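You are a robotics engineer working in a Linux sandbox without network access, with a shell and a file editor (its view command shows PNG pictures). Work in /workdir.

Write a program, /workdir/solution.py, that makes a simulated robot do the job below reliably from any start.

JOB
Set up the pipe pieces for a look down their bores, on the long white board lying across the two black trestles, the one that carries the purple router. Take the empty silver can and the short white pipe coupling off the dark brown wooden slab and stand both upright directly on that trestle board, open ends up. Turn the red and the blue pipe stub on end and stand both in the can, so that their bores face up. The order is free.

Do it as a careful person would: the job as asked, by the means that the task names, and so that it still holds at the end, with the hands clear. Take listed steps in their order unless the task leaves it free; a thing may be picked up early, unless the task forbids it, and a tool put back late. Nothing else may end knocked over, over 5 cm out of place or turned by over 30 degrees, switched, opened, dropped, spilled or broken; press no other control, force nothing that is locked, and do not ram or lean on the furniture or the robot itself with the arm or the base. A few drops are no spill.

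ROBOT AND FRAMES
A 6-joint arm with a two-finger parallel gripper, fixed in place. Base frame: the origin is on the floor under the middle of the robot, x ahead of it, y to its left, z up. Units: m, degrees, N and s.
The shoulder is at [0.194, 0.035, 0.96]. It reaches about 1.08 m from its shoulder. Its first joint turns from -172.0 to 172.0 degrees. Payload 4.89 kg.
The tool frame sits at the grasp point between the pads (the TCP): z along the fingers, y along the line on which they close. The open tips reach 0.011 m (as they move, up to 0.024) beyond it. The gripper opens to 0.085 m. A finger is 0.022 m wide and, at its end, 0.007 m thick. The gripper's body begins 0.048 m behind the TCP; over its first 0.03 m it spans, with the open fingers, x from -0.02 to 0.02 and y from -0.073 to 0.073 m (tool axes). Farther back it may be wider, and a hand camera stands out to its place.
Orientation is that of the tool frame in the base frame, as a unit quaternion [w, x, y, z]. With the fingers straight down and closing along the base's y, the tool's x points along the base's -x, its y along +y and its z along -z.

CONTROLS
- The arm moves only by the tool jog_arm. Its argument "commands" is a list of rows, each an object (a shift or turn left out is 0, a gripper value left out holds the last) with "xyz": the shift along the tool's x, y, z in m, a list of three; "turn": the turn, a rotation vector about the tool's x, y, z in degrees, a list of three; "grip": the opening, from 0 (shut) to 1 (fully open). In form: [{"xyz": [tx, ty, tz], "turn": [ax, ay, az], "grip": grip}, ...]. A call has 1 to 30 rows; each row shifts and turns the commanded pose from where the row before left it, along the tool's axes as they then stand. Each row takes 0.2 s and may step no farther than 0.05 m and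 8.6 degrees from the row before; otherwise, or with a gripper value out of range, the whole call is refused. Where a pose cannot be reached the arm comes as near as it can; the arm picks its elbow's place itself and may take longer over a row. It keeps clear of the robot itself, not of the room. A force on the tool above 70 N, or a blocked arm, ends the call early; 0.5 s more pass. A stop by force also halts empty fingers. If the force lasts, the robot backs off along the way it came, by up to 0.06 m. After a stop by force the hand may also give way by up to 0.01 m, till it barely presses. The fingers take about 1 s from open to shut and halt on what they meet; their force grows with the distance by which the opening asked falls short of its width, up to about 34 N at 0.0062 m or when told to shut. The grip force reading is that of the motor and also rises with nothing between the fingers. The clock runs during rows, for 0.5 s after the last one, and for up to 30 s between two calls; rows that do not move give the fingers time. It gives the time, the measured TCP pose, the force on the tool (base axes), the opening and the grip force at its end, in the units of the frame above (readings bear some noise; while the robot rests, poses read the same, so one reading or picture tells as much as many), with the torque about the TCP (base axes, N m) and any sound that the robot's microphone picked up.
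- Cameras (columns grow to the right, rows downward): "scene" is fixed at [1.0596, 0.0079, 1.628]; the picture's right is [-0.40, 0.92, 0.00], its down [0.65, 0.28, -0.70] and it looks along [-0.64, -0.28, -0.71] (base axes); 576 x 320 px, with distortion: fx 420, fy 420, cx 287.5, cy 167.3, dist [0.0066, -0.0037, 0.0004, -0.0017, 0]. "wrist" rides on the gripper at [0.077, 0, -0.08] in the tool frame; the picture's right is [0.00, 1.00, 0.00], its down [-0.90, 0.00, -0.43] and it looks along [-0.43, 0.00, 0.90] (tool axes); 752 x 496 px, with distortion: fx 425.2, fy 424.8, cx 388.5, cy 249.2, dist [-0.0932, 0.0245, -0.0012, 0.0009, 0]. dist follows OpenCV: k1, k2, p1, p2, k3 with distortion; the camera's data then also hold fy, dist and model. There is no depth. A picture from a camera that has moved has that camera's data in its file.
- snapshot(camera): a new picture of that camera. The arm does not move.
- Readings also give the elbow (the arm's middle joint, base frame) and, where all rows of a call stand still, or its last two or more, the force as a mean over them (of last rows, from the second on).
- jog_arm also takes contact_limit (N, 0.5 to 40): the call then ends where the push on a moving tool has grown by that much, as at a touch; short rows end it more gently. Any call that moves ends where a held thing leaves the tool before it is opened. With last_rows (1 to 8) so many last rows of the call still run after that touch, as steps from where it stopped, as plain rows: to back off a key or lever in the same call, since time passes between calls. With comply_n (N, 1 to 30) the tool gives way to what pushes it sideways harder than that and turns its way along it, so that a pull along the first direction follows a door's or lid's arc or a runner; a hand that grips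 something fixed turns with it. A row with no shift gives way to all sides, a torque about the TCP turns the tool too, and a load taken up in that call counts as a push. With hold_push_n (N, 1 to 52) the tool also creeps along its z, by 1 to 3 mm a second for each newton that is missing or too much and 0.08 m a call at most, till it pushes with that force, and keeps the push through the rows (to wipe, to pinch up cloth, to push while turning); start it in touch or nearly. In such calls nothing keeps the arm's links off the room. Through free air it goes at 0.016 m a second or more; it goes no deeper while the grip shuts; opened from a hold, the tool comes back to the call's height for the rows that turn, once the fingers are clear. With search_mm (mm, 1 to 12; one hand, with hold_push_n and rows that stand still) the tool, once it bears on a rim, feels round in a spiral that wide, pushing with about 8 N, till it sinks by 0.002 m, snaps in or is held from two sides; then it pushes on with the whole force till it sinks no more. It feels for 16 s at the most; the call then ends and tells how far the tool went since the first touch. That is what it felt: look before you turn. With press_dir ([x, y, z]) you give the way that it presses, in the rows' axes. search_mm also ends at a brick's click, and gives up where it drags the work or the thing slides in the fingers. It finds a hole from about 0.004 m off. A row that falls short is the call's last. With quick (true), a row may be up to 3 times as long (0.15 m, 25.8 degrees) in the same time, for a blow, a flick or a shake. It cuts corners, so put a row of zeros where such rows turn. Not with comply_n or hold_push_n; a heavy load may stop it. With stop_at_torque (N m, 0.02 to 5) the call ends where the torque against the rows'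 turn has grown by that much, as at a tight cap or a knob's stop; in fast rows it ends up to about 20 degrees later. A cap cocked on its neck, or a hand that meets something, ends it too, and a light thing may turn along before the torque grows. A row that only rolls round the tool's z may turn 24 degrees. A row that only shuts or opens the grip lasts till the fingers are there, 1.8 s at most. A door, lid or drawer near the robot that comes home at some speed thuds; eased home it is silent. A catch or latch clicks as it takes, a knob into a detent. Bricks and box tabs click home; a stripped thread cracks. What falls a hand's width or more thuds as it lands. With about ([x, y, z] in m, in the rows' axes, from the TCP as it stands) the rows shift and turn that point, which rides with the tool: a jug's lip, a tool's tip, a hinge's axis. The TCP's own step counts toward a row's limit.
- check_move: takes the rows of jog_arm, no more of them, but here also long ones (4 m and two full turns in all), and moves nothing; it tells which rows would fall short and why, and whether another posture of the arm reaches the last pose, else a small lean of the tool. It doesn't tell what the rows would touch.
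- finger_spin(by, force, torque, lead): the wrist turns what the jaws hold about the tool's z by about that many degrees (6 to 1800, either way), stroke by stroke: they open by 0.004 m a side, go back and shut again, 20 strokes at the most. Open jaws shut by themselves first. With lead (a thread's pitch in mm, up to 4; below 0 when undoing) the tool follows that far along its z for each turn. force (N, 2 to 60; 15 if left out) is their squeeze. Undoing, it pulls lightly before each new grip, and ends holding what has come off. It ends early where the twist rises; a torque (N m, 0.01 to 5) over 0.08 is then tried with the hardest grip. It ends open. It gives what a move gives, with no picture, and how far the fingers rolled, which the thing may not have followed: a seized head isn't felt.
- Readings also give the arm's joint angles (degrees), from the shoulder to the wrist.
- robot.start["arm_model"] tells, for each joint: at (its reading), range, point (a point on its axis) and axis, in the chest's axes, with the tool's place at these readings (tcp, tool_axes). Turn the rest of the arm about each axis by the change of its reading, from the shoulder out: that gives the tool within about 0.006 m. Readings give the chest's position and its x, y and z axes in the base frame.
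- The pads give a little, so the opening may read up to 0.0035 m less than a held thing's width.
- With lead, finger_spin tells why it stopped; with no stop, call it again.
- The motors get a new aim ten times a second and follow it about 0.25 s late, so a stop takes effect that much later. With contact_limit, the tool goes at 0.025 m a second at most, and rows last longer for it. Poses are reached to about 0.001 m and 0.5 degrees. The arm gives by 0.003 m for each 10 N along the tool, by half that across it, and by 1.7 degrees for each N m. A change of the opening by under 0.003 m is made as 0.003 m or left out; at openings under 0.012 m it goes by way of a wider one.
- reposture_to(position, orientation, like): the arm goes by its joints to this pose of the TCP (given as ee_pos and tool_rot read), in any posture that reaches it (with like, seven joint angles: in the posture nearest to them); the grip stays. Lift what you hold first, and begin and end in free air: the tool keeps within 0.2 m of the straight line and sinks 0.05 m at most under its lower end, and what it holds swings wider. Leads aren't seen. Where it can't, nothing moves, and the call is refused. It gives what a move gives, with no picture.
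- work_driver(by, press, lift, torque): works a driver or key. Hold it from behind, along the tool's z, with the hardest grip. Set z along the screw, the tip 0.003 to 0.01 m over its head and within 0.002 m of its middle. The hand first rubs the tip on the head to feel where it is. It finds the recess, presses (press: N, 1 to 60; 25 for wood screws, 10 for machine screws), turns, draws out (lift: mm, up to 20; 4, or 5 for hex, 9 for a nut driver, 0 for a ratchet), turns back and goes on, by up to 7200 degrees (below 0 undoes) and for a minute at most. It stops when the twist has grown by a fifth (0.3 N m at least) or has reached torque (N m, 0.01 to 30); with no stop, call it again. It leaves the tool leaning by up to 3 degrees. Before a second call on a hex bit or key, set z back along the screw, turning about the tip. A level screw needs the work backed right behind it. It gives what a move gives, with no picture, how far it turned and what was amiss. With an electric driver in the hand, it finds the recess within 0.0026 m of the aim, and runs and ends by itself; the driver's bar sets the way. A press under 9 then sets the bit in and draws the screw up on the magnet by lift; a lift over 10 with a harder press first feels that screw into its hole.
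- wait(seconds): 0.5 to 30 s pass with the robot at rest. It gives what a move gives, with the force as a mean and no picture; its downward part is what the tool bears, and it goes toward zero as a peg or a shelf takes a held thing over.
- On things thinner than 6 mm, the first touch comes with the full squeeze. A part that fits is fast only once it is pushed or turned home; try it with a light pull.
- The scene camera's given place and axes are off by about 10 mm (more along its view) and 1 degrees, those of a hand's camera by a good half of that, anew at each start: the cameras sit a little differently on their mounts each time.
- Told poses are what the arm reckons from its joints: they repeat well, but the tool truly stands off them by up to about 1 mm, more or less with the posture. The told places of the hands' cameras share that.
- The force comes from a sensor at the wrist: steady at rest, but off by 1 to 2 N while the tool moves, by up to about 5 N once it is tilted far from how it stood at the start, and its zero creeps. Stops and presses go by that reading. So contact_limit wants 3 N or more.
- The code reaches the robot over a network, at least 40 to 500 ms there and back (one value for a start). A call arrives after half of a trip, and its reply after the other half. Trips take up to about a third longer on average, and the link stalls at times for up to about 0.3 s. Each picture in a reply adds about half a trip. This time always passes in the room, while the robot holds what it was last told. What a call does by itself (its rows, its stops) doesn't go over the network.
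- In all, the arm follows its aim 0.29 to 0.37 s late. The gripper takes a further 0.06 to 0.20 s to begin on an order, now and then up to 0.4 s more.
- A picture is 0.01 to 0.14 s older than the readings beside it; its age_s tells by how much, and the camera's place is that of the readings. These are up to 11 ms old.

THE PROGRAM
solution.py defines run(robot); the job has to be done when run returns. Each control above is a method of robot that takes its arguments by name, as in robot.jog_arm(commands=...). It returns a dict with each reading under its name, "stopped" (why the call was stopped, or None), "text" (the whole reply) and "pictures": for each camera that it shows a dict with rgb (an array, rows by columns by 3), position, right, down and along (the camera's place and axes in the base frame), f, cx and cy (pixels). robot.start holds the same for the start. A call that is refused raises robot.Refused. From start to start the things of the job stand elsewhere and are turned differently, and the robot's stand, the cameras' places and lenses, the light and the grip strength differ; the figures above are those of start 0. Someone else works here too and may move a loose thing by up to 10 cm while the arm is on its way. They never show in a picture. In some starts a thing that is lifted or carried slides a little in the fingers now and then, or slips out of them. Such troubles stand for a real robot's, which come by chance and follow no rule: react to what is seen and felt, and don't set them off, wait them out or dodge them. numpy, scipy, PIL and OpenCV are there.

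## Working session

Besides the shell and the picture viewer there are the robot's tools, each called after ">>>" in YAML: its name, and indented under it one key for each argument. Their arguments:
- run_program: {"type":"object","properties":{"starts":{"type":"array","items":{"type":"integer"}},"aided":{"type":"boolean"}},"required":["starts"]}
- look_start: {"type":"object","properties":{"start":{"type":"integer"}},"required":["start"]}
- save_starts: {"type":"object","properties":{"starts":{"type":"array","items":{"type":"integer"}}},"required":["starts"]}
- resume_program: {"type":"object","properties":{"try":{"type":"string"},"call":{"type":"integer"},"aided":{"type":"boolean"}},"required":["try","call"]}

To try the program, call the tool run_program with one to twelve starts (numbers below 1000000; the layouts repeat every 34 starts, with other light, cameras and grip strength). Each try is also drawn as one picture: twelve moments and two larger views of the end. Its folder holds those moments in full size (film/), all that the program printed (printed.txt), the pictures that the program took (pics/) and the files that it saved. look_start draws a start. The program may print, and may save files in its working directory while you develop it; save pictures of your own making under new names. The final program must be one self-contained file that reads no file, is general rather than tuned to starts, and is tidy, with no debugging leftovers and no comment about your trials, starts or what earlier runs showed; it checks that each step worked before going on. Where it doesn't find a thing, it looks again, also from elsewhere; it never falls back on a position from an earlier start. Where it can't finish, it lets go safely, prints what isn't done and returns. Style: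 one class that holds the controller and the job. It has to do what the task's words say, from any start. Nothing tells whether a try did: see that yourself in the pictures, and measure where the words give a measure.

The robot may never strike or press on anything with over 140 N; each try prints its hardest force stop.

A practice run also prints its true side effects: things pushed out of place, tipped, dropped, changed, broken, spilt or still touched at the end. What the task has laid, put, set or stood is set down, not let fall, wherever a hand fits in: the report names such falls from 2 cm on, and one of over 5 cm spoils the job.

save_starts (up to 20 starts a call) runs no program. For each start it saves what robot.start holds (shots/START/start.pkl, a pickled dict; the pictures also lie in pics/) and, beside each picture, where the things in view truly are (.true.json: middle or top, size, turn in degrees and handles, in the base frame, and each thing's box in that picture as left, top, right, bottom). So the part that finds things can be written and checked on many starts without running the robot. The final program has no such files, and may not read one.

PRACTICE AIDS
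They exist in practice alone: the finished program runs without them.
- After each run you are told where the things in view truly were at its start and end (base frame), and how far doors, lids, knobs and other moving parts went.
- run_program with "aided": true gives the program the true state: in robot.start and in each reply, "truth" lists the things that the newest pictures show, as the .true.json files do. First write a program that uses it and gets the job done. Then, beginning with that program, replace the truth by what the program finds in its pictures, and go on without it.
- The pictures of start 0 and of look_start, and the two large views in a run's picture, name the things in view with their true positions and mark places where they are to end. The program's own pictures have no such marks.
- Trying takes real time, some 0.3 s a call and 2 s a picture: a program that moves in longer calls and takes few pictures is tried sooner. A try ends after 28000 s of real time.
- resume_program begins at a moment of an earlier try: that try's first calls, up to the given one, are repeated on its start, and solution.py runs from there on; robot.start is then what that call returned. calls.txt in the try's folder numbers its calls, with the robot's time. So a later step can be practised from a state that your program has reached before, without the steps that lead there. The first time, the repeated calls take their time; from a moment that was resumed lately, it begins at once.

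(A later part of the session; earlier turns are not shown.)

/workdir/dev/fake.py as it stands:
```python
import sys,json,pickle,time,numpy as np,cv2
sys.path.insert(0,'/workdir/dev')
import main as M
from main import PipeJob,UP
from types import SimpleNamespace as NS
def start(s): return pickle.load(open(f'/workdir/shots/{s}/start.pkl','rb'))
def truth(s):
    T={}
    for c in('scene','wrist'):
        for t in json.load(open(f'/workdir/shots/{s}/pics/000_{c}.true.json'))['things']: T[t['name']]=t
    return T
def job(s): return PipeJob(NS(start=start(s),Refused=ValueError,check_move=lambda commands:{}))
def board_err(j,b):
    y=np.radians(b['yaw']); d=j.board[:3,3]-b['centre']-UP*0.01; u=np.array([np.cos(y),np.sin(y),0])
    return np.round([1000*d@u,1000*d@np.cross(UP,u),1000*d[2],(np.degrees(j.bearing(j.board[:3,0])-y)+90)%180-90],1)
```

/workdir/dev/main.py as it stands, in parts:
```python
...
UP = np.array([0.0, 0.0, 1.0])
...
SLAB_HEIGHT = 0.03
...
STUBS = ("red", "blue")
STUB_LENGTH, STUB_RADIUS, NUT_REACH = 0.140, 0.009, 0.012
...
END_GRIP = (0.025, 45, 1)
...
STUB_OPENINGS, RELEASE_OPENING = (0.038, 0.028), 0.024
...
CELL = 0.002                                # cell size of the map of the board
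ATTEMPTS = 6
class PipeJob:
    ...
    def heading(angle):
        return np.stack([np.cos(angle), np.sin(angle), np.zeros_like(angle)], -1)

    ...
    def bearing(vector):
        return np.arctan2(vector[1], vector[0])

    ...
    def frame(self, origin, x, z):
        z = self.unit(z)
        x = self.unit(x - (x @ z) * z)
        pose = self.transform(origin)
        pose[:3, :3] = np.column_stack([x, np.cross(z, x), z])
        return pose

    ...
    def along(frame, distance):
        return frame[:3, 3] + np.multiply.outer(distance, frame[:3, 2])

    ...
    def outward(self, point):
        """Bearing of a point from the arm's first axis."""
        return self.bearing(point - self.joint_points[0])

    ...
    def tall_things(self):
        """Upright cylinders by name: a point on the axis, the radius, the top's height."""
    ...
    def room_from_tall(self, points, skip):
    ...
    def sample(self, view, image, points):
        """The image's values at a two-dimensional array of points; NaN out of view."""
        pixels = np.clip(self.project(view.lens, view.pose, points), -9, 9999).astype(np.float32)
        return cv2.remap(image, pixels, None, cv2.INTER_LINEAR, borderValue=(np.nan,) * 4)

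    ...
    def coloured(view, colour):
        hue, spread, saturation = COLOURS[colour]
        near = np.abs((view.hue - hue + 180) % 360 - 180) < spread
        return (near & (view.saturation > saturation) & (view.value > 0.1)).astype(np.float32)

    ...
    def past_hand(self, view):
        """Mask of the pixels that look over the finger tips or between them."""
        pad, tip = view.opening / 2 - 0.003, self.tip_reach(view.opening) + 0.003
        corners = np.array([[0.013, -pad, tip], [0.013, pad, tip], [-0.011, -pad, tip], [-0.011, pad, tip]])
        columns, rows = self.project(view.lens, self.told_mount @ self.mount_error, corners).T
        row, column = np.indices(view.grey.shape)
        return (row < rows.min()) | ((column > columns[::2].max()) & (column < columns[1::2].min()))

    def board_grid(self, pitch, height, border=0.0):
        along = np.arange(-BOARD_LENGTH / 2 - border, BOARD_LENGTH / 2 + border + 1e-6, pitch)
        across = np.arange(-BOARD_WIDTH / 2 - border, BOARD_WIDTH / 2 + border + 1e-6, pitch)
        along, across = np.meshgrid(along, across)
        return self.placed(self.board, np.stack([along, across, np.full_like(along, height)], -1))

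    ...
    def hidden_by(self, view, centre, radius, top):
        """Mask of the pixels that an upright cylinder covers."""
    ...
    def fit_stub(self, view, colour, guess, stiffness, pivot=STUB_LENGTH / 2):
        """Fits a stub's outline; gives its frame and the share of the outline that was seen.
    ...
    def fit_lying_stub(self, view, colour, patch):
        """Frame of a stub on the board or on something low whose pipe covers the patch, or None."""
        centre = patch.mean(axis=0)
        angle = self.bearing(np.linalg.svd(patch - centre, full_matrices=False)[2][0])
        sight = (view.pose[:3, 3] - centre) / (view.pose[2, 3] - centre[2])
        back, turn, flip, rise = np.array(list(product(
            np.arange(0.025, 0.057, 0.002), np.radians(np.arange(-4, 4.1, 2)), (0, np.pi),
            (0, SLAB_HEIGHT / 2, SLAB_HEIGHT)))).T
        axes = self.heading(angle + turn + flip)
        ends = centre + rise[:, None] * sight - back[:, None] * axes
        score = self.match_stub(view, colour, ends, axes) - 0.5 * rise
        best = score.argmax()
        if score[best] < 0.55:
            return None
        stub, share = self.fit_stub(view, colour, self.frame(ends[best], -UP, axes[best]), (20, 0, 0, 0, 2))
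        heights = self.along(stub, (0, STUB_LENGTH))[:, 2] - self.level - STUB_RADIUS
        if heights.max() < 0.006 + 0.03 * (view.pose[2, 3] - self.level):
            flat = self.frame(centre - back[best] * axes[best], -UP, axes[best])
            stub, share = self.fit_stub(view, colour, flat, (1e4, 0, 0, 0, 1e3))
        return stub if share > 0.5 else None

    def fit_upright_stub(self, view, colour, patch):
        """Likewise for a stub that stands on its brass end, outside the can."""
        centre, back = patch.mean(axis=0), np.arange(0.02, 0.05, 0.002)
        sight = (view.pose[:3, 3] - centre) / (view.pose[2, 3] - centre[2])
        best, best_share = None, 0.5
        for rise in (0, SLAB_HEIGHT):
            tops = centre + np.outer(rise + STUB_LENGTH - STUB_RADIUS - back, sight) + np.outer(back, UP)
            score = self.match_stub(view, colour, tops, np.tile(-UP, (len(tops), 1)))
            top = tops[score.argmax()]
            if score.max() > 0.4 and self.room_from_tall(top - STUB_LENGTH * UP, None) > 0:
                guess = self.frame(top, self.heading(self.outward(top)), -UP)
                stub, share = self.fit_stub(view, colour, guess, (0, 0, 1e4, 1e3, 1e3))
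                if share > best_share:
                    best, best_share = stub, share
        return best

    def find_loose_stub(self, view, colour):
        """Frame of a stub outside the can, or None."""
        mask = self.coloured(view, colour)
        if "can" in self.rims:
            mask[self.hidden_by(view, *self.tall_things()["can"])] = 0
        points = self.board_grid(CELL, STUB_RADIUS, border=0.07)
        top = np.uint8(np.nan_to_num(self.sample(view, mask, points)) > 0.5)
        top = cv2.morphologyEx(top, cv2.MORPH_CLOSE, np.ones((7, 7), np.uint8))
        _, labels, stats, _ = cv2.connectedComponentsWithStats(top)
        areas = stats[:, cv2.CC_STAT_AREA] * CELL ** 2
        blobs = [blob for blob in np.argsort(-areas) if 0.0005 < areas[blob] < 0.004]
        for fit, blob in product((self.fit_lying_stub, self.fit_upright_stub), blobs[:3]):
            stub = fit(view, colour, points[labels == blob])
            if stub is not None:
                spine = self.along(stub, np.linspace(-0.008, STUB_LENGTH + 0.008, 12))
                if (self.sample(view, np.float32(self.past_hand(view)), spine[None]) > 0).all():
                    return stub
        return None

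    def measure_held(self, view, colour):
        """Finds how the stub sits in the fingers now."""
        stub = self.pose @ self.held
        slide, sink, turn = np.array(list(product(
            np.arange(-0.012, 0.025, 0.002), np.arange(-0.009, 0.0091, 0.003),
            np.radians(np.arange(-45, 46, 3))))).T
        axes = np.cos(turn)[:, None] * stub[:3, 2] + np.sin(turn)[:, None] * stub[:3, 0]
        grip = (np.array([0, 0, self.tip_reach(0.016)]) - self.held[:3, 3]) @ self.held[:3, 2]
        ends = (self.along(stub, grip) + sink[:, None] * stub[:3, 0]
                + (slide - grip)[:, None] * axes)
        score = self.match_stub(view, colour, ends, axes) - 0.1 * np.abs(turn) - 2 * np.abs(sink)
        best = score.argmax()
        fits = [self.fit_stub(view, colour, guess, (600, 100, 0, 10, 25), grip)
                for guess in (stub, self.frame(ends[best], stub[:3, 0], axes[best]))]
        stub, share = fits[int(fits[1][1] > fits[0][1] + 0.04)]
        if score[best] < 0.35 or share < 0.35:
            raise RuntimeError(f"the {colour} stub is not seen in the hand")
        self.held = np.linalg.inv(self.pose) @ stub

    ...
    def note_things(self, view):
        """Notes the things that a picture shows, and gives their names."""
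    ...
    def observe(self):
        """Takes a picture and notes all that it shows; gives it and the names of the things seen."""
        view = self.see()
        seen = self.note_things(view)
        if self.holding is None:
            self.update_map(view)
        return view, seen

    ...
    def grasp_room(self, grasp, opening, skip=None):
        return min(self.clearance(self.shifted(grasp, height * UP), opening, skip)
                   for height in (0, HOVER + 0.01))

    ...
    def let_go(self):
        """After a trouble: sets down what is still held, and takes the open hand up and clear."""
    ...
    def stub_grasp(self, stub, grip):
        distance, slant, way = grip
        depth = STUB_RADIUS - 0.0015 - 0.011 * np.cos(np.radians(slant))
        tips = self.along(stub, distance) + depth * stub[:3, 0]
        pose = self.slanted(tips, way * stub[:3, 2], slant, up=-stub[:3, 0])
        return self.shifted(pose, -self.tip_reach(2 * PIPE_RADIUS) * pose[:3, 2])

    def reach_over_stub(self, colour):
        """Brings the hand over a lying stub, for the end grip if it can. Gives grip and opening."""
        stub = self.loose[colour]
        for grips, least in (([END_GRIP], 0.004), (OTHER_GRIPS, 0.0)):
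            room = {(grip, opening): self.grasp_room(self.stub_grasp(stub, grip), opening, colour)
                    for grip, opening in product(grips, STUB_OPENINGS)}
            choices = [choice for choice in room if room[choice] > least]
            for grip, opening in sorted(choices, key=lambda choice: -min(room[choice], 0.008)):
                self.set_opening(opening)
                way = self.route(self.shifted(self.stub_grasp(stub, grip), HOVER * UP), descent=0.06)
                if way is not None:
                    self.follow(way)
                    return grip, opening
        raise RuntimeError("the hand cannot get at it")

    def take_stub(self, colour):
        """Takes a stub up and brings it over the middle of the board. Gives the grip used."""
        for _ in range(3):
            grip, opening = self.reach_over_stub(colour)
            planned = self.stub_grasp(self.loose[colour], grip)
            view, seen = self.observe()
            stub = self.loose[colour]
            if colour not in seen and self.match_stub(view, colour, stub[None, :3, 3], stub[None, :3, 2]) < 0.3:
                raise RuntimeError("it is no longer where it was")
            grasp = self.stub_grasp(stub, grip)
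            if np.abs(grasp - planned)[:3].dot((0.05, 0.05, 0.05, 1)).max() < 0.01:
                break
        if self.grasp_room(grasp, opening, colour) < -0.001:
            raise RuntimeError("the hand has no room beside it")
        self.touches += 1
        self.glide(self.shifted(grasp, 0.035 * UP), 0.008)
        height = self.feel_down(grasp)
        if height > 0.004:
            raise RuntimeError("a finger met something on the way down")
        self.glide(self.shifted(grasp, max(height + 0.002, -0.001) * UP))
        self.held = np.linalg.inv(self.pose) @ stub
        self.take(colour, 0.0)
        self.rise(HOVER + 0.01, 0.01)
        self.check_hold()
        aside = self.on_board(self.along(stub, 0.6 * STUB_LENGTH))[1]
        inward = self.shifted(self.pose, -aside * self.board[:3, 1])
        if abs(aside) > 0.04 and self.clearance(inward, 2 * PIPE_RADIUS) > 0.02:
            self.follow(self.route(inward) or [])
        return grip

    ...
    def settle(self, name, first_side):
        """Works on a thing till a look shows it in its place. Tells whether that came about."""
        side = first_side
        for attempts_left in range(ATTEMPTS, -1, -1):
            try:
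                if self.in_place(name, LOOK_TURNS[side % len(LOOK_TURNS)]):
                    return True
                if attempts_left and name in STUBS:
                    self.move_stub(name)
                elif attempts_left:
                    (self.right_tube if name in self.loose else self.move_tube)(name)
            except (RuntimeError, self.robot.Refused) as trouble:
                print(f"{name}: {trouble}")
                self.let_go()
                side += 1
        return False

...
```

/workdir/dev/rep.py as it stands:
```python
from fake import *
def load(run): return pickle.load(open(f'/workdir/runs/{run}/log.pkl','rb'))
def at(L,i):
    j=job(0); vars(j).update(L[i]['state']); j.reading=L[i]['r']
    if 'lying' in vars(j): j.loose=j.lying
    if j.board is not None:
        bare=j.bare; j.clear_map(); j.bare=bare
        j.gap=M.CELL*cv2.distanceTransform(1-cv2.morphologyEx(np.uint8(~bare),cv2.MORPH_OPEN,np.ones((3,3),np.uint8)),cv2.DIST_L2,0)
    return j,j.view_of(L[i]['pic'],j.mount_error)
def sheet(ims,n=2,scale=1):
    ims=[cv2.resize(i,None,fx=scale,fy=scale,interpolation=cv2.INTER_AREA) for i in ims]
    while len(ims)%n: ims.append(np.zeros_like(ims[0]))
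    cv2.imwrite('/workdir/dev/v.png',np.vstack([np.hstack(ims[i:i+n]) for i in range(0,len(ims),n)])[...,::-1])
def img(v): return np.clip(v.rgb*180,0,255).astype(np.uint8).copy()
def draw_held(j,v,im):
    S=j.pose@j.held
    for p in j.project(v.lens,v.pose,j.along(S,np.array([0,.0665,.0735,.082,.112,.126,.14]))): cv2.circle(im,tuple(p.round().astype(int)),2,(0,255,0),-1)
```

View /workdir/dev/v.png

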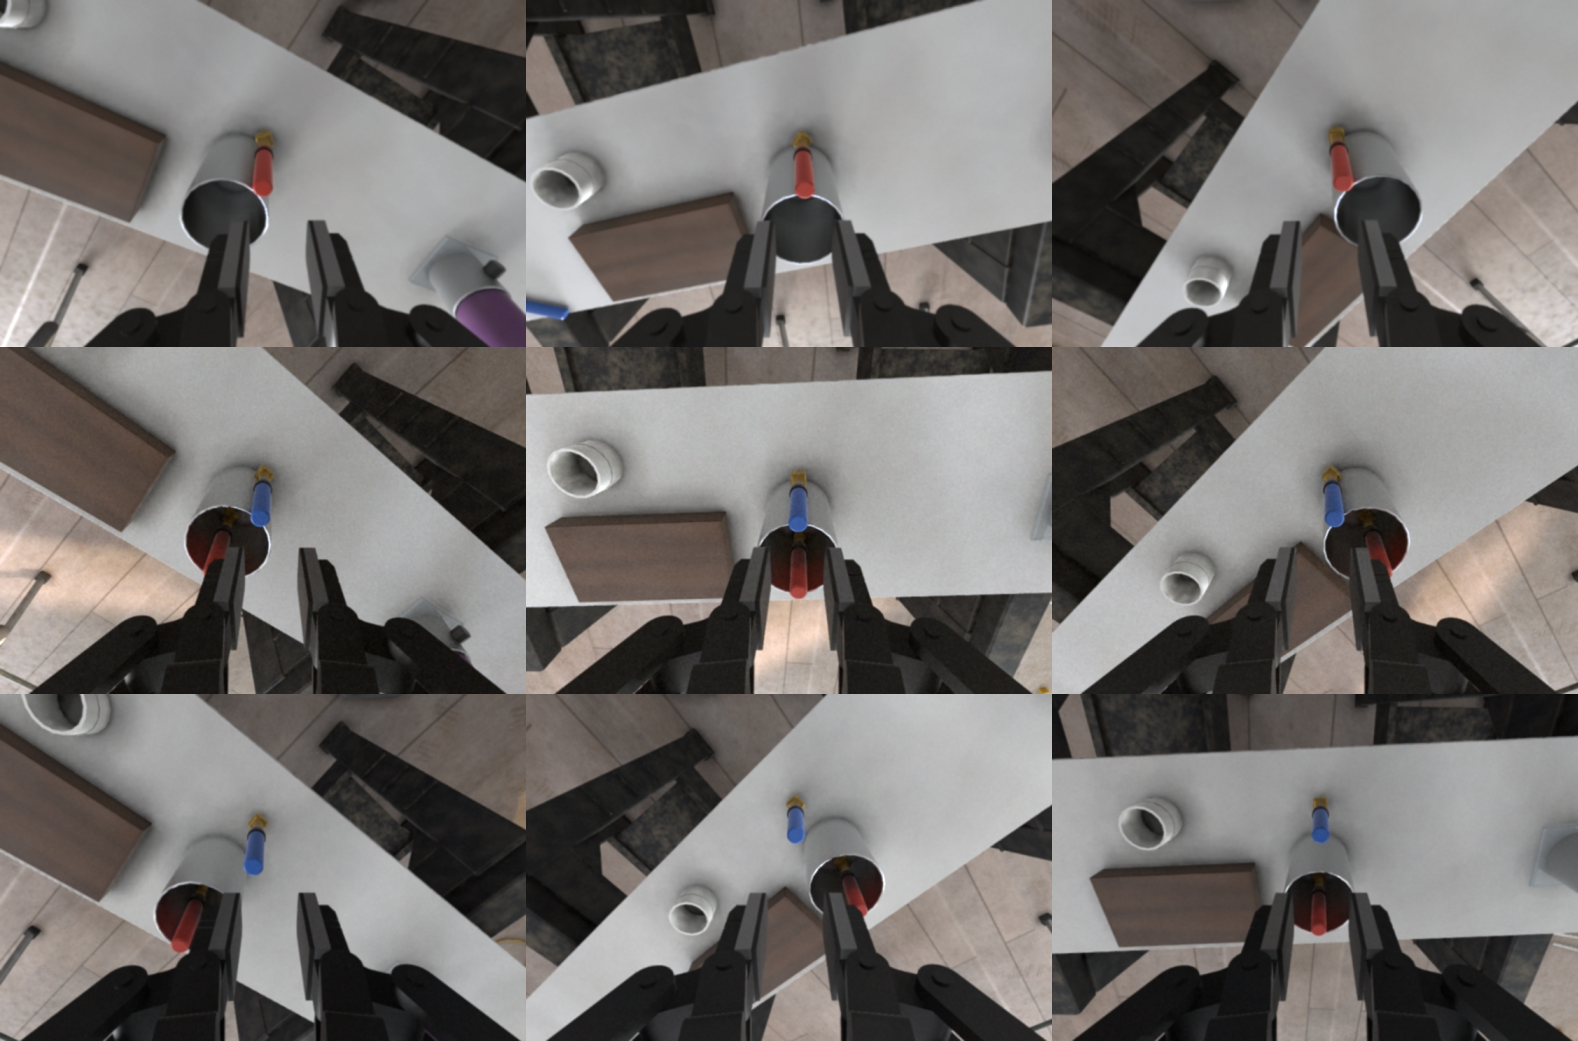

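```bash
cd /workdir/dev; python - <<'E'
s=open('main.py').read()
def rep(a,b):
    global s
    assert s.count(a)==1,(s.count(a),a)
    s=s.replace(a,b)
rep("""            if score.max() > 0.4 and self.room_from_tall(top - STUB_LENGTH * UP, None) > 0:
                guess = self.frame(top, self.heading(self.outward(top)), -UP)
                stub, share = self.fit_stub(view, colour, guess, (0, 0, 1e4, 1e3, 1e3))
                if share > best_share:
                    best, best_share = stub, share
        return best
""","""            if score.max() > 0.4:
                guess = self.frame(top, self.heading(self.outward(top)), -UP)
                stub, share = self.fit_stub(view, colour, guess, (0, 0, 1e4, 1e3, 1e3))
                if share > best_share:
                    best, best_share = stub, share
        outside = best is not None and self.room_from_tall(self.along(best, STUB_LENGTH), None) > 0.003
        return best if outside else None
""")
a=s.index("    def find_loose_stub("); b=s.index("    def measure_held(")
s=s[:a]+'''    def pipe_patches(self, view, mask):
        """The largest patches of a colour mask, as points just over the board."""
        points = self.board_grid(CELL, STUB_RADIUS, border=0.07)
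        top = np.uint8(np.nan_to_num(self.sample(view, mask, points)) > 0.5)
        top = cv2.morphologyEx(top, cv2.MORPH_CLOSE, np.ones((7, 7), np.uint8))
        _, labels, stats, _ = cv2.connectedComponentsWithStats(top)
        areas = stats[:, cv2.CC_STAT_AREA] * CELL ** 2
        return [points[labels == blob] for blob in np.argsort(-areas) if 0.0005 < areas[blob] < 0.004][:3]

    def find_loose_stub(self, view, colour):
        """Frame of a stub outside the can, or None."""
        whole = beside_can = self.coloured(view, colour)
        if "can" in self.rims:
            beside_can = whole * ~self.hidden_by(view, *self.tall_things()["can"])
        searches = [(self.fit_lying_stub, beside_can)]
        if colour not in self.standing:
            searches.append((self.fit_upright_stub, beside_can if colour in self.feet else whole))
        for fit, mask in searches:
            for stub in (fit(view, colour, patch) for patch in self.pipe_patches(view, mask)):
                if stub is not None:
                    spine = self.along(stub, np.linspace(-0.008, STUB_LENGTH + 0.008, 12))
                    if (self.sample(view, np.float32(self.past_hand(view)), spine[None]) > 0).all():
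                        return stub
        return None

'''+s[b:]
rep('''    def reach_over_stub(self, colour):
        """Brings the hand over a lying stub, for the end grip if it can. Gives grip and opening."""
        stub = self.loose[colour]
''','''    def open_side(self, colour):
        """Frame of a loose stub; that of an upright one is turned to where the hand has room."""
        stub = self.loose[colour]
        if stub[2, 2] > -0.9:
            return stub

        def turned(turn):
            return self.frame(stub[:3, 3], self.heading(self.outward(stub[:3, 3]) + turn), -UP)

        def merit(turn):
            room = self.grasp_room(self.stub_grasp(turned(turn), END_GRIP), STUB_OPENINGS[0], colour)
            return min(room, 0.008) - 0.001 * abs(turn)

        return turned(max(np.radians(np.arange(-150, 151, 30)), key=merit))

    def reach_over_stub(self, colour):
        """Brings the hand over a loose stub, for the end grip if it can. Gives grip and opening."""
        stub = self.open_side(colour)
''')
rep("""            planned = self.stub_grasp(self.loose[colour], grip)
            view, seen = self.observe()
            stub = self.loose[colour]
""","""            planned = self.stub_grasp(self.open_side(colour), grip)
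            view, seen = self.observe()
            stub = self.open_side(colour)
""")
open('main.py','w').write(s)
E
cat > t_up3.py <<'E'
from rep import *
for run,c,ids in (('017_start626','red',range(15,26)),('017_start634','blue',range(25,34)),('017_start633','blue',range(19,23)),('014_start608','red',range(15,22))):
    L=load(run)
    for i in ids:
        j,v=at(L,i); j.note_things(v); j.loose.pop(c,None); f=j.find_loose_stub(v,c)
        out=''
        if f is not None:
            j.loose[c]=f; S=j.open_side(c)
            out=f"{f[:3,3].round(4)} ax {f[2,2]:.2f} turn {np.degrees(j.bearing(S[:3,0])-j.outward(S[:3,3])):.0f} room {[round(j.grasp_room(j.stub_grasp(S,M.END_GRIP),o,c),4) for o in M.STUB_OPENINGS]}"
        print(run,i,out)
E
export OMP_NUM_THREADS=1 OPENBLAS_NUM_THREADS=1; python t_up3.py
```

```text
017_start626 15 [ 0.5701 -0.0514  0.9475] ax -1.00 turn 0 room [np.float64(0.0134), np.float64(0.011)]
017_start626 16 [ 0.57   -0.05    0.9475] ax -1.00 turn 0 room [np.float64(0.0144), np.float64(0.0121)]
017_start626 17 [ 0.5707 -0.0487  0.9475] ax -1.00 turn 0 room [np.float64(0.0134), np.float64(0.0111)]
017_start626 18 
017_start626 19 [ 0.5705 -0.0524  0.9475] ax -1.00 turn 0 room [np.float64(0.0128), np.float64(0.0105)]
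017_start626 20 [0.5804 0.0094 0.8717] ax 0.00 turn -103 room [np.float64(-0.0218), np.float64(-0.0218)]
017_start626 21 [ 0.5637 -0.0567  0.9775] ax -1.00 turn 0 room [np.float64(0.0361), np.float64(0.0345)]
017_start626 22 [ 0.5698 -0.0498  0.9475] ax -1.00 turn 0 room [np.float64(0.0141), np.float64(0.0118)]
017_start626 23 [ 0.5709 -0.0486  0.9475] ax -1.00 turn 0 room [np.float64(0.0133), np.float64(0.011)]
017_start626 24 
017_start626 25 [ 0.571  -0.0486  0.9475] ax -1.00 turn 0 room [np.float64(0.0133), np.float64(0.011)]
017_start634 25 
017_start634 26 [0.6302 0.0421 0.9475] ax -1.00 turn 0 room [np.float64(0.0027), np.float64(0.0002)]
017_start634 27 
017_start634 28 
017_start634 29 
017_start634 30 [0.6306 0.0431 0.9475] ax -1.00 turn 0 room [np.float64(0.0025), np.float64(0.0)]
017_start634 31 
017_start634 32 
017_start634 33 
017_start633 19 [0.5417 0.0373 0.9472] ax -1.00 turn -30 room [np.float64(0.0253), np.float64(0.0259)]
017_start633 20 [0.5415 0.0379 0.9472] ax -1.00 turn -30 room [np.float64(0.0257), np.float64(0.0263)]
017_start633 21 [0.5411 0.0378 0.9472] ax -1.00 turn -30 room [np.float64(0.0265), np.float64(0.0271)]
017_start633 22 [0.5412 0.0369 0.9472] ax -1.00 turn -30 room [np.float64(0.0261), np.float64(0.0267)]
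014_start608 15 [ 0.5923 -0.1517  0.9473] ax -1.00 turn 0 room [np.float64(0.0289), np.float64(0.0335)]
014_start608 16 [ 0.5927 -0.15    0.9473] ax -1.00 turn 0 room [np.float64(0.0276), np.float64(0.0323)]
014_start608 17 [ 0.5939 -0.1496  0.9473] ax -1.00 turn 0 room [np.float64(0.0272), np.float64(0.0319)]
014_start608 18 
014_start608 19 [ 0.5915 -0.151   0.9473] ax -1.00 turn 0 room [np.float64(0.0303), np.float64(0.0349)]
014_start608 20 
014_start608 21 
```

```bash
cd /workdir/dev; python - <<'E'
s=open('main.py').read()
def rep(a,b):
    global s
    assert s.count(a)==1,(s.count(a),a)
    s=s.replace(a,b)
rep("self.along(best, STUB_LENGTH), None) > 0.003","self.along(best, STUB_LENGTH), None) > 0")
rep("""                if share > best_share:
                    best, best_share = stub, share
""","""                if share > best_share:
                    best, best_share = stub, share + 0.1
""")
rep("        return stub if share > 0.5 else None\n","        return stub if share > 0.5 and heights.min() < SLAB_HEIGHT + 0.015 else None\n")
open('main.py','w').write(s)
E
cat > t_up4.py <<'E'
# false upright stubs: every picture of normal runs, with feet and standing forgotten
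from rep import *
import glob,os
runs=sorted(os.path.basename(os.path.dirname(p)) for p in glob.glob('/workdir/runs/01[347]*/log.pkl'))[int(sys.argv[1])::2]
for run in runs:
    if run[-3:] in('626','634','633') or run=='014_start608': continue
    L=load(run); out=[]
    for i in range(12,min(len(L),40)):
        if L[i]['state']['board'] is None: continue
        j,v=at(L,i); j.feet={}; j.standing={}
        for c in set(M.STUBS)-{j.holding}:
            f=j.find_loose_stub(v,c)
            if f is not None and f[2,2]<-.9: out.append(f"{i}{c}{(f[:3,3]-j.rims.get('can',0)).round(3)}")
    print(run,len(L),*out,flush=True)
E
export OMP_NUM_THREADS=1 OPENBLAS_NUM_THREADS=1; python t_up3.py | cut -c1-75 | head -22; (timeout 500 python t_up4.py 0 > q0.txt 2>&1 & timeout 500 python t_up4.py 1 > q1.txt 2>&1; wait); cat q0.txt q1.txt | sort
```

```text
017_start626 15 [ 0.5701 -0.0514  0.9475] ax -1.00 turn 0 room [np.float64(
017_start626 16 [ 0.57   -0.05    0.9475] ax -1.00 turn 0 room [np.float64(
017_start626 17 [ 0.5707 -0.0487  0.9475] ax -1.00 turn 0 room [np.float64(
017_start626 18 
017_start626 19 [ 0.5705 -0.0524  0.9475] ax -1.00 turn 0 room [np.float64(
017_start626 20 [ 0.5686 -0.05    0.9475] ax -1.00 turn 0 room [np.float64(
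017_start626 21 [ 0.5637 -0.0567  0.9775] ax -1.00 turn 0 room [np.float64(
017_start626 22 [ 0.5698 -0.0498  0.9475] ax -1.00 turn 0 room [np.float64(
017_start626 23 [ 0.5709 -0.0486  0.9475] ax -1.00 turn 0 room [np.float64(
017_start626 24 
017_start626 25 [ 0.571  -0.0486  0.9475] ax -1.00 turn 0 room [np.float64(
017_start634 25 [0.6305 0.0429 0.9475] ax -1.00 turn 0 room [np.float64(0.0
017_start634 26 [0.6302 0.0421 0.9475] ax -1.00 turn 0 room [np.float64(0.0
017_start634 27 [0.6302 0.0417 0.9475] ax -1.00 turn 0 room [np.float64(0.0
017_start634 28 
017_start634 29 
017_start634 30 [0.6306 0.0431 0.9475] ax -1.00 turn 0 room [np.float64(0.0
017_start634 31 [0.6307 0.0424 0.9475] ax -1.00 turn 0 room [np.float64(0.0
017_start634 32 [0.63   0.0422 0.9475] ax -1.00 turn 0 room [np.float64(0.0
017_start634 33 [0.6298 0.0418 0.9475] ax -1.00 turn 0 room [np.float64(0.0
017_start633 19 [0.5417 0.0373 0.9472] ax -1.00 turn -30 room [np.float64(0
017_start633 20 [0.5415 0.0379 0.9472] ax -1.00 turn -30 room [np.float64(0
013_start281 30
013_start286 29
013_start287 26
013_start288 28
013_start290 28
013_start291 29
013_start292 26
013_start293 26
013_start294 30
013_start296 26
013_start297 26
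013_start298 31
014_start600 32
014_start601 28
014_start602 26
014_start603 30
014_start604 30
014_start605 29
014_start606 28
014_start607 34
014_start609 36
014_start610 33
014_start611 29
017_start608 35
017_start624 31
017_start625 33 17red[-0.021 -0.087  0.018]
017_start627 29
017_start628 27
017_start629 30
017_start630 33
017_start631 33
017_start635 114
```

```bash
cd /workdir; cat dev/main.py dev/trace.py dev/inject3.py > solution.py
```

```text
(no output)
```

>>> run_program:
  starts: [625,626,633,634,638,645,646]
  aided: true

```text
start 625: the program ran to its end; ended at 229 s after 146 calls; force stops 0; side effects: none; picture: runs/018_start625/film.png
truly, at the start (base frame, m): stir stick can middle [0.703, 0.355, 0.899], turned 180.0 degrees; primed board middle [0.63, 0.47, 0.799], turned -83.0 degrees; drain coupling middle [0.74, 0.242, 0.861], turned -53.0 degrees; red pipe stub middle [0.59, 0.11, 0.818], turned -140.0 degrees; blue pipe stub middle [0.811, -0.148, 0.818], turned -124.0 degrees
truly, at the end (base frame, m): stir stick can middle [0.629, 0.495, 0.869], turned 173.0 degrees; primed board middle [0.63, 0.47, 0.799], turned -83.0 degrees; drain coupling middle [0.747, 0.084, 0.831], turned -52.0 degrees; red pipe stub middle [0.644, 0.508, 0.883], turned -64.0 degrees; blue pipe stub middle [0.616, 0.483, 0.883], turned -69.0 degrees; walnut worktop sample middle [0.71, 0.3, 0.824], turned -83.0 degrees; battery pack middle [0.59, 0.85, 1.021], turned -170.0 degrees
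red: the held thing left the tool
Done: can and coupling stand on the board, and both stubs stand in the can.

start 626: the program ran to its end; ended at 345 s after 197 calls; force stops 0; side effects: none; picture: runs/018_start626/film.png
truly, at the start (base frame, m): stir stick can middle [0.699, -0.205, 0.899], turned -103.0 degrees; primed board middle [0.63, -0.08, 0.799], turned -83.0 degrees; drain coupling middle [0.698, -0.326, 0.861], turned -67.0 degrees; red pipe stub middle [0.593, -0.682, 0.818], turned 53.0 degrees; blue pipe stub middle [0.791, -0.52, 0.818], turned -116.0 degrees
truly, at the end (base frame, m): stir stick can middle [0.624, -0.058, 0.869], turned -103.0 degrees; primed board middle [0.63, -0.08, 0.799], turned -83.0 degrees; drain coupling middle [0.58, -0.265, 0.831], turned -67.0 degrees; red pipe stub middle [0.642, -0.06, 0.883], turned 31.0 degrees; blue pipe stub middle [0.61, -0.056, 0.883], turned 30.0 degrees; battery pack middle [0.59, 0.3, 1.021], turned -170.0 degrees; walnut worktop sample middle [0.71, -0.25, 0.824], turned -83.0 degrees
truly, parts that move: trim router switch turns from 0 (shut) to 50 (open) degrees: -0 at the start, -0 to -0 on the way, -0 at the end
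red: the held thing left the tool
red: there is no clear way for the arm
Done: can and coupling stand on the board, and both stubs stand in the can.

start 633: the program ran to its end; ended at 275 s after 146 calls; force stops 0; side effects: none; picture: runs/018_start633/film.png
truly, at the start (base frame, m): stir stick can middle [0.69, -0.078, 0.899], turned -177.0 degrees; primed board middle [0.63, 0.02, 0.799], turned -83.0 degrees; drain coupling middle [0.704, -0.206, 0.861], turned -6.0 degrees; red pipe stub middle [0.592, -0.337, 0.818], turned 135.0 degrees; blue pipe stub middle [0.79, -0.377, 0.818], turned -70.0 degrees
truly, at the end (base frame, m): stir stick can middle [0.625, 0.043, 0.869], turned -177.0 degrees; primed board middle [0.63, 0.02, 0.799], turned -83.0 degrees; drain coupling middle [0.582, -0.174, 0.831], turned -6.0 degrees; red pipe stub middle [0.641, 0.044, 0.883], turned -59.0 degrees; blue pipe stub middle [0.613, 0.042, 0.883], turned -59.0 degrees; battery pack middle [0.59, 0.4, 1.021], turned -170.0 degrees; walnut worktop sample middle [0.71, -0.15, 0.824], turned -83.0 degrees
truly, parts that move: trim router switch turns from 0 (shut) to 50 (open) degrees: -0 at the start, -0 to -0 on the way, -0 at the end
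blue: the held thing left the tool
Done: can and coupling stand on the board, and both stubs stand in the can.

start 634: the program ran to its end; ended at 401 s after 207 calls; force stops 0; side effects: none; picture: runs/018_start634/film.png
truly, at the start (base frame, m): stir stick can middle [0.747, -0.123, 0.899], turned 61.0 degrees; primed board middle [0.68, 0.02, 0.799], turned -83.0 degrees; drain coupling middle [0.761, -0.226, 0.861], turned 84.0 degrees; red pipe stub middle [0.787, -0.382, 0.818], turned 100.0 degrees; blue pipe stub middle [0.648, -0.495, 0.818], turned 81.0 degrees; walnut worktop sample middle [0.76, -0.15, 0.824], turned -83.0 degrees
truly, at the end (base frame, m): stir stick can middle [0.677, 0.044, 0.869], turned 62.0 degrees; primed board middle [0.68, 0.02, 0.799], turned -83.0 degrees; drain coupling middle [0.641, -0.242, 0.831], turned 85.0 degrees; red pipe stub middle [0.696, 0.045, 0.883], turned -158.0 degrees; blue pipe stub middle [0.66, 0.045, 0.883], turned -158.0 degrees; battery pack middle [0.64, 0.4, 1.021], turned -170.0 degrees; walnut worktop sample middle [0.76, -0.15, 0.824], turned -83.0 degrees
truly, parts that move: trim router switch turns from 0 (shut) to 50 (open) degrees: -0 at the start, -0 to -0 on the way, -0 at the end
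blue: the held thing left the tool
Done: can and coupling stand on the board, and both stubs stand in the can.

start 638: the program ran to its end; ended at 354 s after 211 calls; force stops 0; side effects: none; picture: runs/018_start638/film.png
truly, at the start (base frame, m): stir stick can middle [0.698, -0.141, 0.899], turned -114.0 degrees; primed board middle [0.63, -0.03, 0.799], turned -83.0 degrees; drain coupling middle [0.734, -0.282, 0.861], turned -171.0 degrees; red pipe stub middle [0.625, -0.637, 0.818], turned 84.0 degrees; blue pipe stub middle [0.769, -0.51, 0.818], turned 144.0 degrees
truly, at the end (base frame, m): stir stick can middle [0.629, -0.015, 0.869], turned -114.0 degrees; primed board middle [0.63, -0.03, 0.799], turned -83.0 degrees; drain coupling middle [0.612, -0.369, 0.831], turned -172.0 degrees; red pipe stub middle [0.655, -0.017, 0.883], turned 177.0 degrees; blue pipe stub middle [0.627, -0.015, 0.882], turned 174.0 degrees; walnut worktop sample middle [0.71, -0.2, 0.824], turned -83.0 degrees; battery pack middle [0.59, 0.35, 1.021], turned -170.0 degrees
truly, parts that move: trim router switch turns from 0 (shut) to 50 (open) degrees: -0 at the start, -0 to -0 on the way, -0 at the end
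red: the held thing left the tool
red: there is no clear way for the arm
Done: can and coupling stand on the board, and both stubs stand in the can.

start 645: the program ran to its end; ended at 300 s after 183 calls; force stops 0; side effects: none; picture: runs/018_start645/film.png
truly, at the start (base frame, m): stir stick can middle [0.753, -0.145, 0.899], turned -180.0 degrees; primed board middle [0.68, -0.03, 0.799], turned -83.0 degrees; drain coupling middle [0.787, -0.246, 0.861], turned 112.0 degrees; red pipe stub middle [0.772, -0.566, 0.818], turned 171.0 degrees; blue pipe stub middle [0.767, -0.445, 0.818], turned -177.0 degrees
truly, at the end (base frame, m): stir stick can middle [0.676, -0.006, 0.869], turned 180.0 degrees; primed board middle [0.68, -0.03, 0.799], turned -83.0 degrees; drain coupling middle [0.637, -0.263, 0.831], turned 112.0 degrees; red pipe stub middle [0.692, -0.005, 0.883], turned -66.0 degrees; blue pipe stub middle [0.665, -0.005, 0.883], turned -65.0 degrees; battery pack middle [0.64, 0.35, 1.021], turned -170.0 degrees; walnut worktop sample middle [0.76, -0.2, 0.824], turned -83.0 degrees
truly, parts that move: trim router switch turns from 0 (shut) to 50 (open) degrees: -0 at the start, -0 to -0 on the way, -0 at the end
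blue: the held thing left the tool
Done: can and coupling stand on the board, and both stubs stand in the can.

start 646: the program ran to its end; ended at 326 s after 213 calls; force stops 0; side effects: none; picture: runs/018_start646/film.png
truly, at the start (base frame, m): stir stick can middle [0.642, -0.113, 0.899], turned -31.0 degrees; primed board middle [0.58, 0.02, 0.799], turned -83.0 degrees; drain coupling middle [0.667, -0.21, 0.861], turned -180.0 degrees; red pipe stub middle [0.517, -0.294, 0.818], turned -68.0 degrees; blue pipe stub middle [0.741, -0.48, 0.818], turned -13.0 degrees; battery pack middle [0.54, 0.4, 1.021], turned -170.0 degrees; trim router middle [0.536, 0.399, 0.903], turned -170.0 degrees
truly, at the end (base frame, m): stir stick can middle [0.559, 0.151, 0.869], turned -28.0 degrees; primed board middle [0.58, 0.02, 0.799], turned -83.0 degrees; drain coupling middle [0.521, -0.096, 0.831], turned -180.0 degrees; red pipe stub middle [0.583, 0.154, 0.883], turned -174.0 degrees; blue pipe stub middle [0.563, 0.16, 0.88], turned -145.0 degrees; battery pack middle [0.54, 0.4, 1.021], turned -170.0 degrees; trim router middle [0.536, 0.399, 0.903], turned -170.0 degrees
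truly, parts that move: trim router switch turns from 0 (shut) to 50 (open) degrees: -0 at the start, -0 to -0 on the way, -0 at the end
blue: the held thing left the tool
blue: the hand cannot get at it
blue: the hand cannot get at it
blue: the hand cannot get at it
blue: it is no longer where it was
blue: the hand cannot get at it
Done: can and coupling stand on the board, and both stubs stand in the can.
```

```bash
cd /workdir/runs; grep -A22 INJECTED 018_start626/trace.txt | cut -c1-210; echo; grep -A22 INJECTED 018_start638/trace.txt | cut -c1-210; echo;  grep -A50 INJECTED 018_start646/trace.txt | grep -v let_go | cut -c1-210
```

```text
164.0 INJECTED red travel 1.0 [0.554, -0.0516, 1.0752]
164.0 !! stand_in_can RuntimeError('the held thing left the tool') [0.554, -0.0516, 1.0752] 0.0 [0.1, -2.3, 1.0]
164.0 !! move_stub RuntimeError('the held thing left the tool') [0.554, -0.0516, 1.0752] 0.0 [0.1, -2.3, 1.0]
164.0 >> let_go ()
167.1 release (0.0240) None w 0.024 at [0.554, -0.0516, 1.0752]
167.1 let_go () None 
171.1 note_things (view)  #17 can[0.6241, -0.0581, 0.9274] coupling[0.5792, -0.2646, 0.8549] red[0.5697, -0.0546, 0.8776]
171.1 in_place (red,0.7000) False 
171.1 >> move_stub (red)
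177.8 reach_over_stub (red) ((0.0250,45,1),0.0380) 
177.8 note_things (view)  #18 can[0.6263, -0.0575, 0.9277]
185.7 feel_down ([0.5526, -0.0527, 0.9395]) -0.0088 
188.2 take (red,0.0000) None w 0.0161 at [0.5533, -0.0521, 0.9388]
190.4 >> stand_in_can (red)
190.4 measure_held (view,red) None #19 top [-0.0205, -0.0009, 0.0068] axis [0.7058, 0.0155, 0.7082]
190.4 choose_place_in_can (()) (0.0000,0.0200,0,0.0350) 
190.4 !! stand_in_can RuntimeError('there is no clear way for the arm') [0.5528, -0.0528, 1.0036] 0.0161 [-0.2, -2.2, -0.1]
190.4 !! move_stub RuntimeError('there is no clear way for the arm') [0.5528, -0.0528, 1.0036] 0.0161 [-0.2, -2.2, -0.1]
190.4 >> let_go ()
193.6 >> lay_down (red)
205.4 feel_down ([0.5527, 0.0709, 0.8359]) -0.0010 
206.8 release (0.0280) None w 0.0283 at [0.5517, 0.071, 0.835]
206.8 put_down (<generator object PipeJob.lay_down.<locals>.places at 0x7fa5,0.0280) [0.544, 0.0666, 0.8166] 

156.1 INJECTED red travel 1.0 [0.5612, -0.0119, 1.0773]
156.1 !! stand_in_can RuntimeError('the held thing left the tool') [0.5612, -0.0119, 1.0773] 0.0 [-0.6, 0.5, 1.3]
156.1 !! move_stub RuntimeError('the held thing left the tool') [0.5612, -0.0119, 1.0773] 0.0 [-0.6, 0.5, 1.3]
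156.1 >> let_go ()
158.9 release (0.0240) None w 0.024 at [0.5612, -0.0119, 1.0773]
158.9 let_go () None 
162.7 note_things (view)  #15 can[0.6302, -0.0163, 0.9303] red[0.5802, -0.0147, 0.879]
162.7 in_place (red,0.7000) False 
162.7 >> move_stub (red)
169.2 reach_over_stub (red) ((0.0250,45,1),0.0380) 
169.2 note_things (view)  #16 can[0.6307, -0.016, 0.9293]
176.5 feel_down ([0.563, -0.0142, 0.9409]) -0.0085 
178.9 take (red,0.0000) None w 0.016 at [0.5626, -0.0146, 0.9397]
181.0 >> stand_in_can (red)
181.0 measure_held (view,red) None #17 top [-0.0195, 0.0002, 0.0067] axis [0.706, 0.0017, 0.7083]
181.0 choose_place_in_can (()) (0.0000,0.0200,0,0.0350) 
181.0 !! stand_in_can RuntimeError('there is no clear way for the arm') [0.5628, -0.0141, 1.0045] 0.016 [-0.2, 0.6, 1.4]
181.0 !! move_stub RuntimeError('there is no clear way for the arm') [0.5628, -0.0141, 1.0045] 0.016 [-0.2, 0.6, 1.4]
181.0 >> let_go ()
183.8 >> lay_down (red)
195.8 feel_down ([0.5599, 0.0926, 0.8366]) -0.0023 
197.5 release (0.0280) None w 0.0284 at [0.56, 0.0919, 0.8343]
197.5 put_down (<generator object PipeJob.lay_down.<locals>.places at 0x7f06,0.0280) [0.5522, 0.0878, 0.818] 

181.3 INJECTED blue over 0.3 [0.5077, 0.0374, 1.1175]
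181.3 !! stand_in_can RuntimeError('the held thing left the tool') [0.5077, 0.0374, 1.1175] 0.0 [-0.7, -1.0, 0.4]
181.3 !! move_stub RuntimeError('the held thing left the tool') [0.5077, 0.0374, 1.1175] 0.0 [-0.7, -1.0, 0.4]
184.4 release (0.0240) None w 0.024 at [0.5077, 0.0374, 1.1175]
188.3 note_things (view)  #22 blue[0.5228, 0.0379, 0.8758] can[0.5713, 0.0421, 0.928] coupling[0.519, -0.0962, 0.8546]
188.3 in_place (blue,0.7000) False 
188.3 >> move_stub (blue)
188.3 !! reach_over_stub RuntimeError('the hand cannot get at it') [0.4968, 0.0258, 1.0747] 0.024 [0.4, 0.3, 0.4]
188.3 !! move_stub RuntimeError('the hand cannot get at it') [0.4968, 0.0258, 1.0747] 0.024 [0.4, 0.3, 0.4]
194.9 note_things (view)  #23 blue[0.5232, 0.0374, 0.8758] can[0.5716, 0.0427, 0.9281] coupling[0.5192, -0.0956, 0.854] red[0.016, 0.001, 0.0]
194.9 in_place (blue,-0.7000) False 
194.9 >> move_stub (blue)
194.9 !! reach_over_stub RuntimeError('the hand cannot get at it') [0.5094, 0.0476, 1.1146] 0.024 [0.2, 0.4, 0.2]
194.9 !! move_stub RuntimeError('the hand cannot get at it') [0.5094, 0.0476, 1.1146] 0.024 [0.2, 0.4, 0.2]
200.1 note_things (view)  #24 blue[0.5234, 0.038, 0.8758] can[0.5719, 0.0425, 0.9274] coupling[0.5192, -0.0959, 0.8544] red[0.0165, 0.001, 0.0]
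200.1 in_place (blue,0.0000) False 
200.1 >> move_stub (blue)
200.1 !! reach_over_stub RuntimeError('the hand cannot get at it') [0.5075, 0.0364, 1.1156] 0.024 [0.0, 0.0, 0.5]
200.1 !! move_stub RuntimeError('the hand cannot get at it') [0.5075, 0.0364, 1.1156] 0.024 [0.0, 0.0, 0.5]
205.2 note_things (view)  #25 blue[0.5177, 0.032, 0.9058] can[0.5713, 0.0419, 0.9278] coupling[0.5188, -0.0965, 0.8552] red[0.017, 0.001, 0.0]
205.2 in_place (blue,0.7000) False 
205.2 >> move_stub (blue)
211.4 reach_over_stub (blue) ((0.0250,45,1),0.0380) 
211.4 note_things (view)  #26 can[0.5734, 0.0439, 0.927]
211.4 !! move_stub RuntimeError('it is no longer where it was') [0.5037, 0.0221, 1.0233] 0.0381 [-1.3, -1.5, -0.2]
219.5 note_things (view)  #27 blue[0.5228, 0.0376, 0.8758] can[0.5713, 0.0427, 0.9282] coupling[0.5189, -0.0954, 0.8545] red[0.017, 0.0005, 0.0]
219.5 in_place (blue,-0.7000) False 
219.5 >> move_stub (blue)
219.5 !! reach_over_stub RuntimeError('the hand cannot get at it') [0.5049, 0.0411, 1.1445] 0.0381 [0.0, 0.2, 0.1]
219.5 !! move_stub RuntimeError('the hand cannot get at it') [0.5049, 0.0411, 1.1445] 0.0381 [0.0, 0.2, 0.1]
224.5 note_things (view)  #28 blue[0.5233, 0.0379, 0.8758] can[0.5719, 0.0424, 0.9275] coupling[0.5191, -0.0959, 0.8547] red[0.0165, 0.001, 0.0]
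224.5 in_place (blue,0.0000) False 
227.5 note_things (view)  #29 can[0.571, 0.0412, 0.9284] red[0.0175, 0.001, 0.0]
227.5 in_place (can,0.7000) False 
227.5 >> move_tube (can)
232.7 note_things (view)  #30 can[0.5721, 0.0426, 0.928] coupling[0.5201, -0.0955, 0.8547] red[0.017, 0.001, 0.0]
240.3 take (can,0.0680) None w 0.0759 at [0.5725, 0.0426, 0.9213]
240.3 >> carry_tube (can,[0.5609, 0.1512, 0.9178])
248.9 feel_down ([0.5609, 0.1512, 0.9178]) 0.0034 
```

```bash
cd /workdir/dev; python - <<'E'
s=open('main.py').read()
def rep(a,b):
    global s
    assert s.count(a)==1,(s.count(a),a)
    s=s.replace(a,b)
rep("""        for attempts_left in range(ATTEMPTS, -1, -1):
            try:
""","""        for attempts_left in range(ATTEMPTS, -1, -1):
            if name in STUBS and "can" not in self.rims:
                break
            try:
""")
rep("""        except (RuntimeError, self.robot.Refused) as trouble:
            print(f"Stopped: {trouble}")
""","""        except Exception as trouble:
            print(f"Stopped: {trouble}")
            if self.holding is not None:
                self.let_go()
""")
open('main.py','w').write(s)
import ast,re
t=ast.parse(s)
names=[n.name for n in ast.walk(t) if isinstance(n,ast.FunctionDef)]
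print('unused funcs',[n for n in names if len(re.findall(r'\b'+n+r'\b',s))<2])
consts=set(re.findall(r'\b[A-Z][A-Z_]{2,}\b',s))
print('unused consts',[c for c in consts if len(re.findall(r'\b'+c+r'\b',s))<2 and 'cv2.'+c not in s])
for f in ast.walk(t):
    if isinstance(f,ast.FunctionDef):
        st={n.id for n in ast.walk(f) if isinstance(n,ast.Name) and isinstance(n.ctx,ast.Store)}|{a.arg for a in f.args.args}
        ld={n.id for n in ast.walk(f) if isinstance(n,ast.Name) and isinstance(n.ctx,ast.Load)}
        u=st-ld-{'_','self'}
        if u: print(f.name,u)
import collections
print(collections.Counter(len(l)//5*5 for l in s.splitlines() if len(l)>100))
for i,l in enumerate(s.splitlines(),1):
    if len(l)>105: print(i,len(l),l.strip()[:120])
E
grep -n "#" main.py | grep -v "# -----" | cut -c1-150
```

```text
unused funcs ['__init__']
unused consts ['TCP']
carry_poses {'name'}
Counter({100: 21, 105: 17, 110: 1})
590 108 corners = np.array([[0.013, -pad, tip], [0.013, pad, tip], [-0.011, -pad, tip], [-0.011, pad, tip]])
647 108 count, _, stats, centres = cv2.connectedComponentsWithStats(np.uint8(self.coloured(view, "purple")))
682 107 heights = tube.height + np.linspace(0, SLAB_HEIGHT, 3) if height is None else [height - self.level]
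730 107 pixels, ahead = (self.tube_outline(view, name, middles, angle, step) for step in (0, 0.01))
734 107 score = np.sqrt(np.maximum(fit.reshape(len(fit), 4, -1).mean(axis=2), 0)).mean(axis=1) ** 2
801 108 return guess @ middle @ self.transform(change[:3], np.r_[change[3:], 0]) @ np.linalg.inv(middle)
836 108 stub, share = self.fit_stub(view, colour, self.frame(ends[best], -UP, axes[best]), (20, 0, 0, 0, 2))
867 106 return [points[labels == blob] for blob in np.argsort(-areas) if 0.0005 < areas[blob] < 0.004][:3]
1088 108 self.attempt(self.glide, self.shifted(self.pose, (self.level - self.pose[2, 3]) * UP), 0.004, 4)
1106 107 return min(self.clearance(p, RELEASE_OPENING, "can") for p in (pose, self.before_can(pose))) > 0.02
1131 108 and all(self.clearance(pose, FULL_OPENING, name) > 0.008 for pose in way[2:] + [goal])):
1207 107 frames = (self.frame(spots[i] + tube.height * UP, self.heading(self.outward(spots[i]) + turn), -UP)
1258 112 if colour not in seen and self.match_stub(view, colour, stub[None, :3, 3], stub[None, :3, 2]) < 0.3:
1343 107 room = (self.room_in_can(self.placed(tool(place), balls[:, :3]) + heights) - balls[:, 3]).min()
13:# Measures of the things, in m. A stub is measured from the open end of its plastic pipe.
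27:# Hue, its allowed spread (degrees) and the least saturation, with the board taken as white.
31:# The hand. PAD_EDGES are straight pieces of an open pad's outline, in the tool frame.
38:# A grip on a stub: the finger tips' distance from its open end, their slant in degrees, and the
39:# way that they point along it. END_GRIP is the one in which a stub can be stood in the can.
44:# For a toppled tube: the least share of its outline that shows as sharp edges, and the slants
45:# with which it can be taken so that the hand still has room once it is upright.
49:SURVEY_HEIGHT, LOOK_HEIGHT = 0.48, 0.32     # of the hand camera over what it looks at
50:LOOK_TURNS = (0.0, 0.7, -0.7)               # sides to look from, in radians
51:HOVER = 0.055                               # height over a grasp from which the last look is taken
52:LIFTS = (0, 0.03, 0.06, 0.1, 0.16, 0.24)    # heights by which a way may pass over its ends
53:MARGINS = (0.03, 0.014)                     # room that a way keeps: if it can, and at least
54:CELL = 0.002                                # cell size of the map of the board
69:        self.board = None       # pose of the middle of the board's top, x along its length
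70:        self.cells = None       # points of the map, and for each whether it is bare board
72:        self.slope = None       # how steeply each cell was last seen
73:        self.gap = None         # each cell's distance from the nearest low obstacle
75:        self.rims = {}          # middle of the upper rim of can and coupling
76:        self.loose = {}         # frames of loose stubs and toppled tubes: from the open end along z
77:        self.standing = {}      # tops of the stubs in the can, from the can's axis
78:        self.feet = {}          # where their feet were set down, from the can's axis
79:        self.places = {}        # where each thing was last seen or let go
80:        self.holding = None     # name of the thing in the hand
81:        self.taken_at = None    # tool pose in which it was taken
82:        self.held = None        # frame of the loose thing in the hand, in the tool frame
83:        self.touches = 0        # how often the hand has gone down for a thing
174:        self.joint_range[2] = np.radians([14, 150])     # neither stretched out nor folded up
175:        self.joint_range[4] = np.radians([20, 160])     # the wrist's axes stay out of line
723:        edges = np.dstack([down ** 2 - right ** 2, -2 * down * right])     # by their doubled angle
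947:                elif self.holding is None:      # else the held stub may merely hide it
963:        aside = 0.0 if self.held is None else 0.3       # to look past a held stub
```

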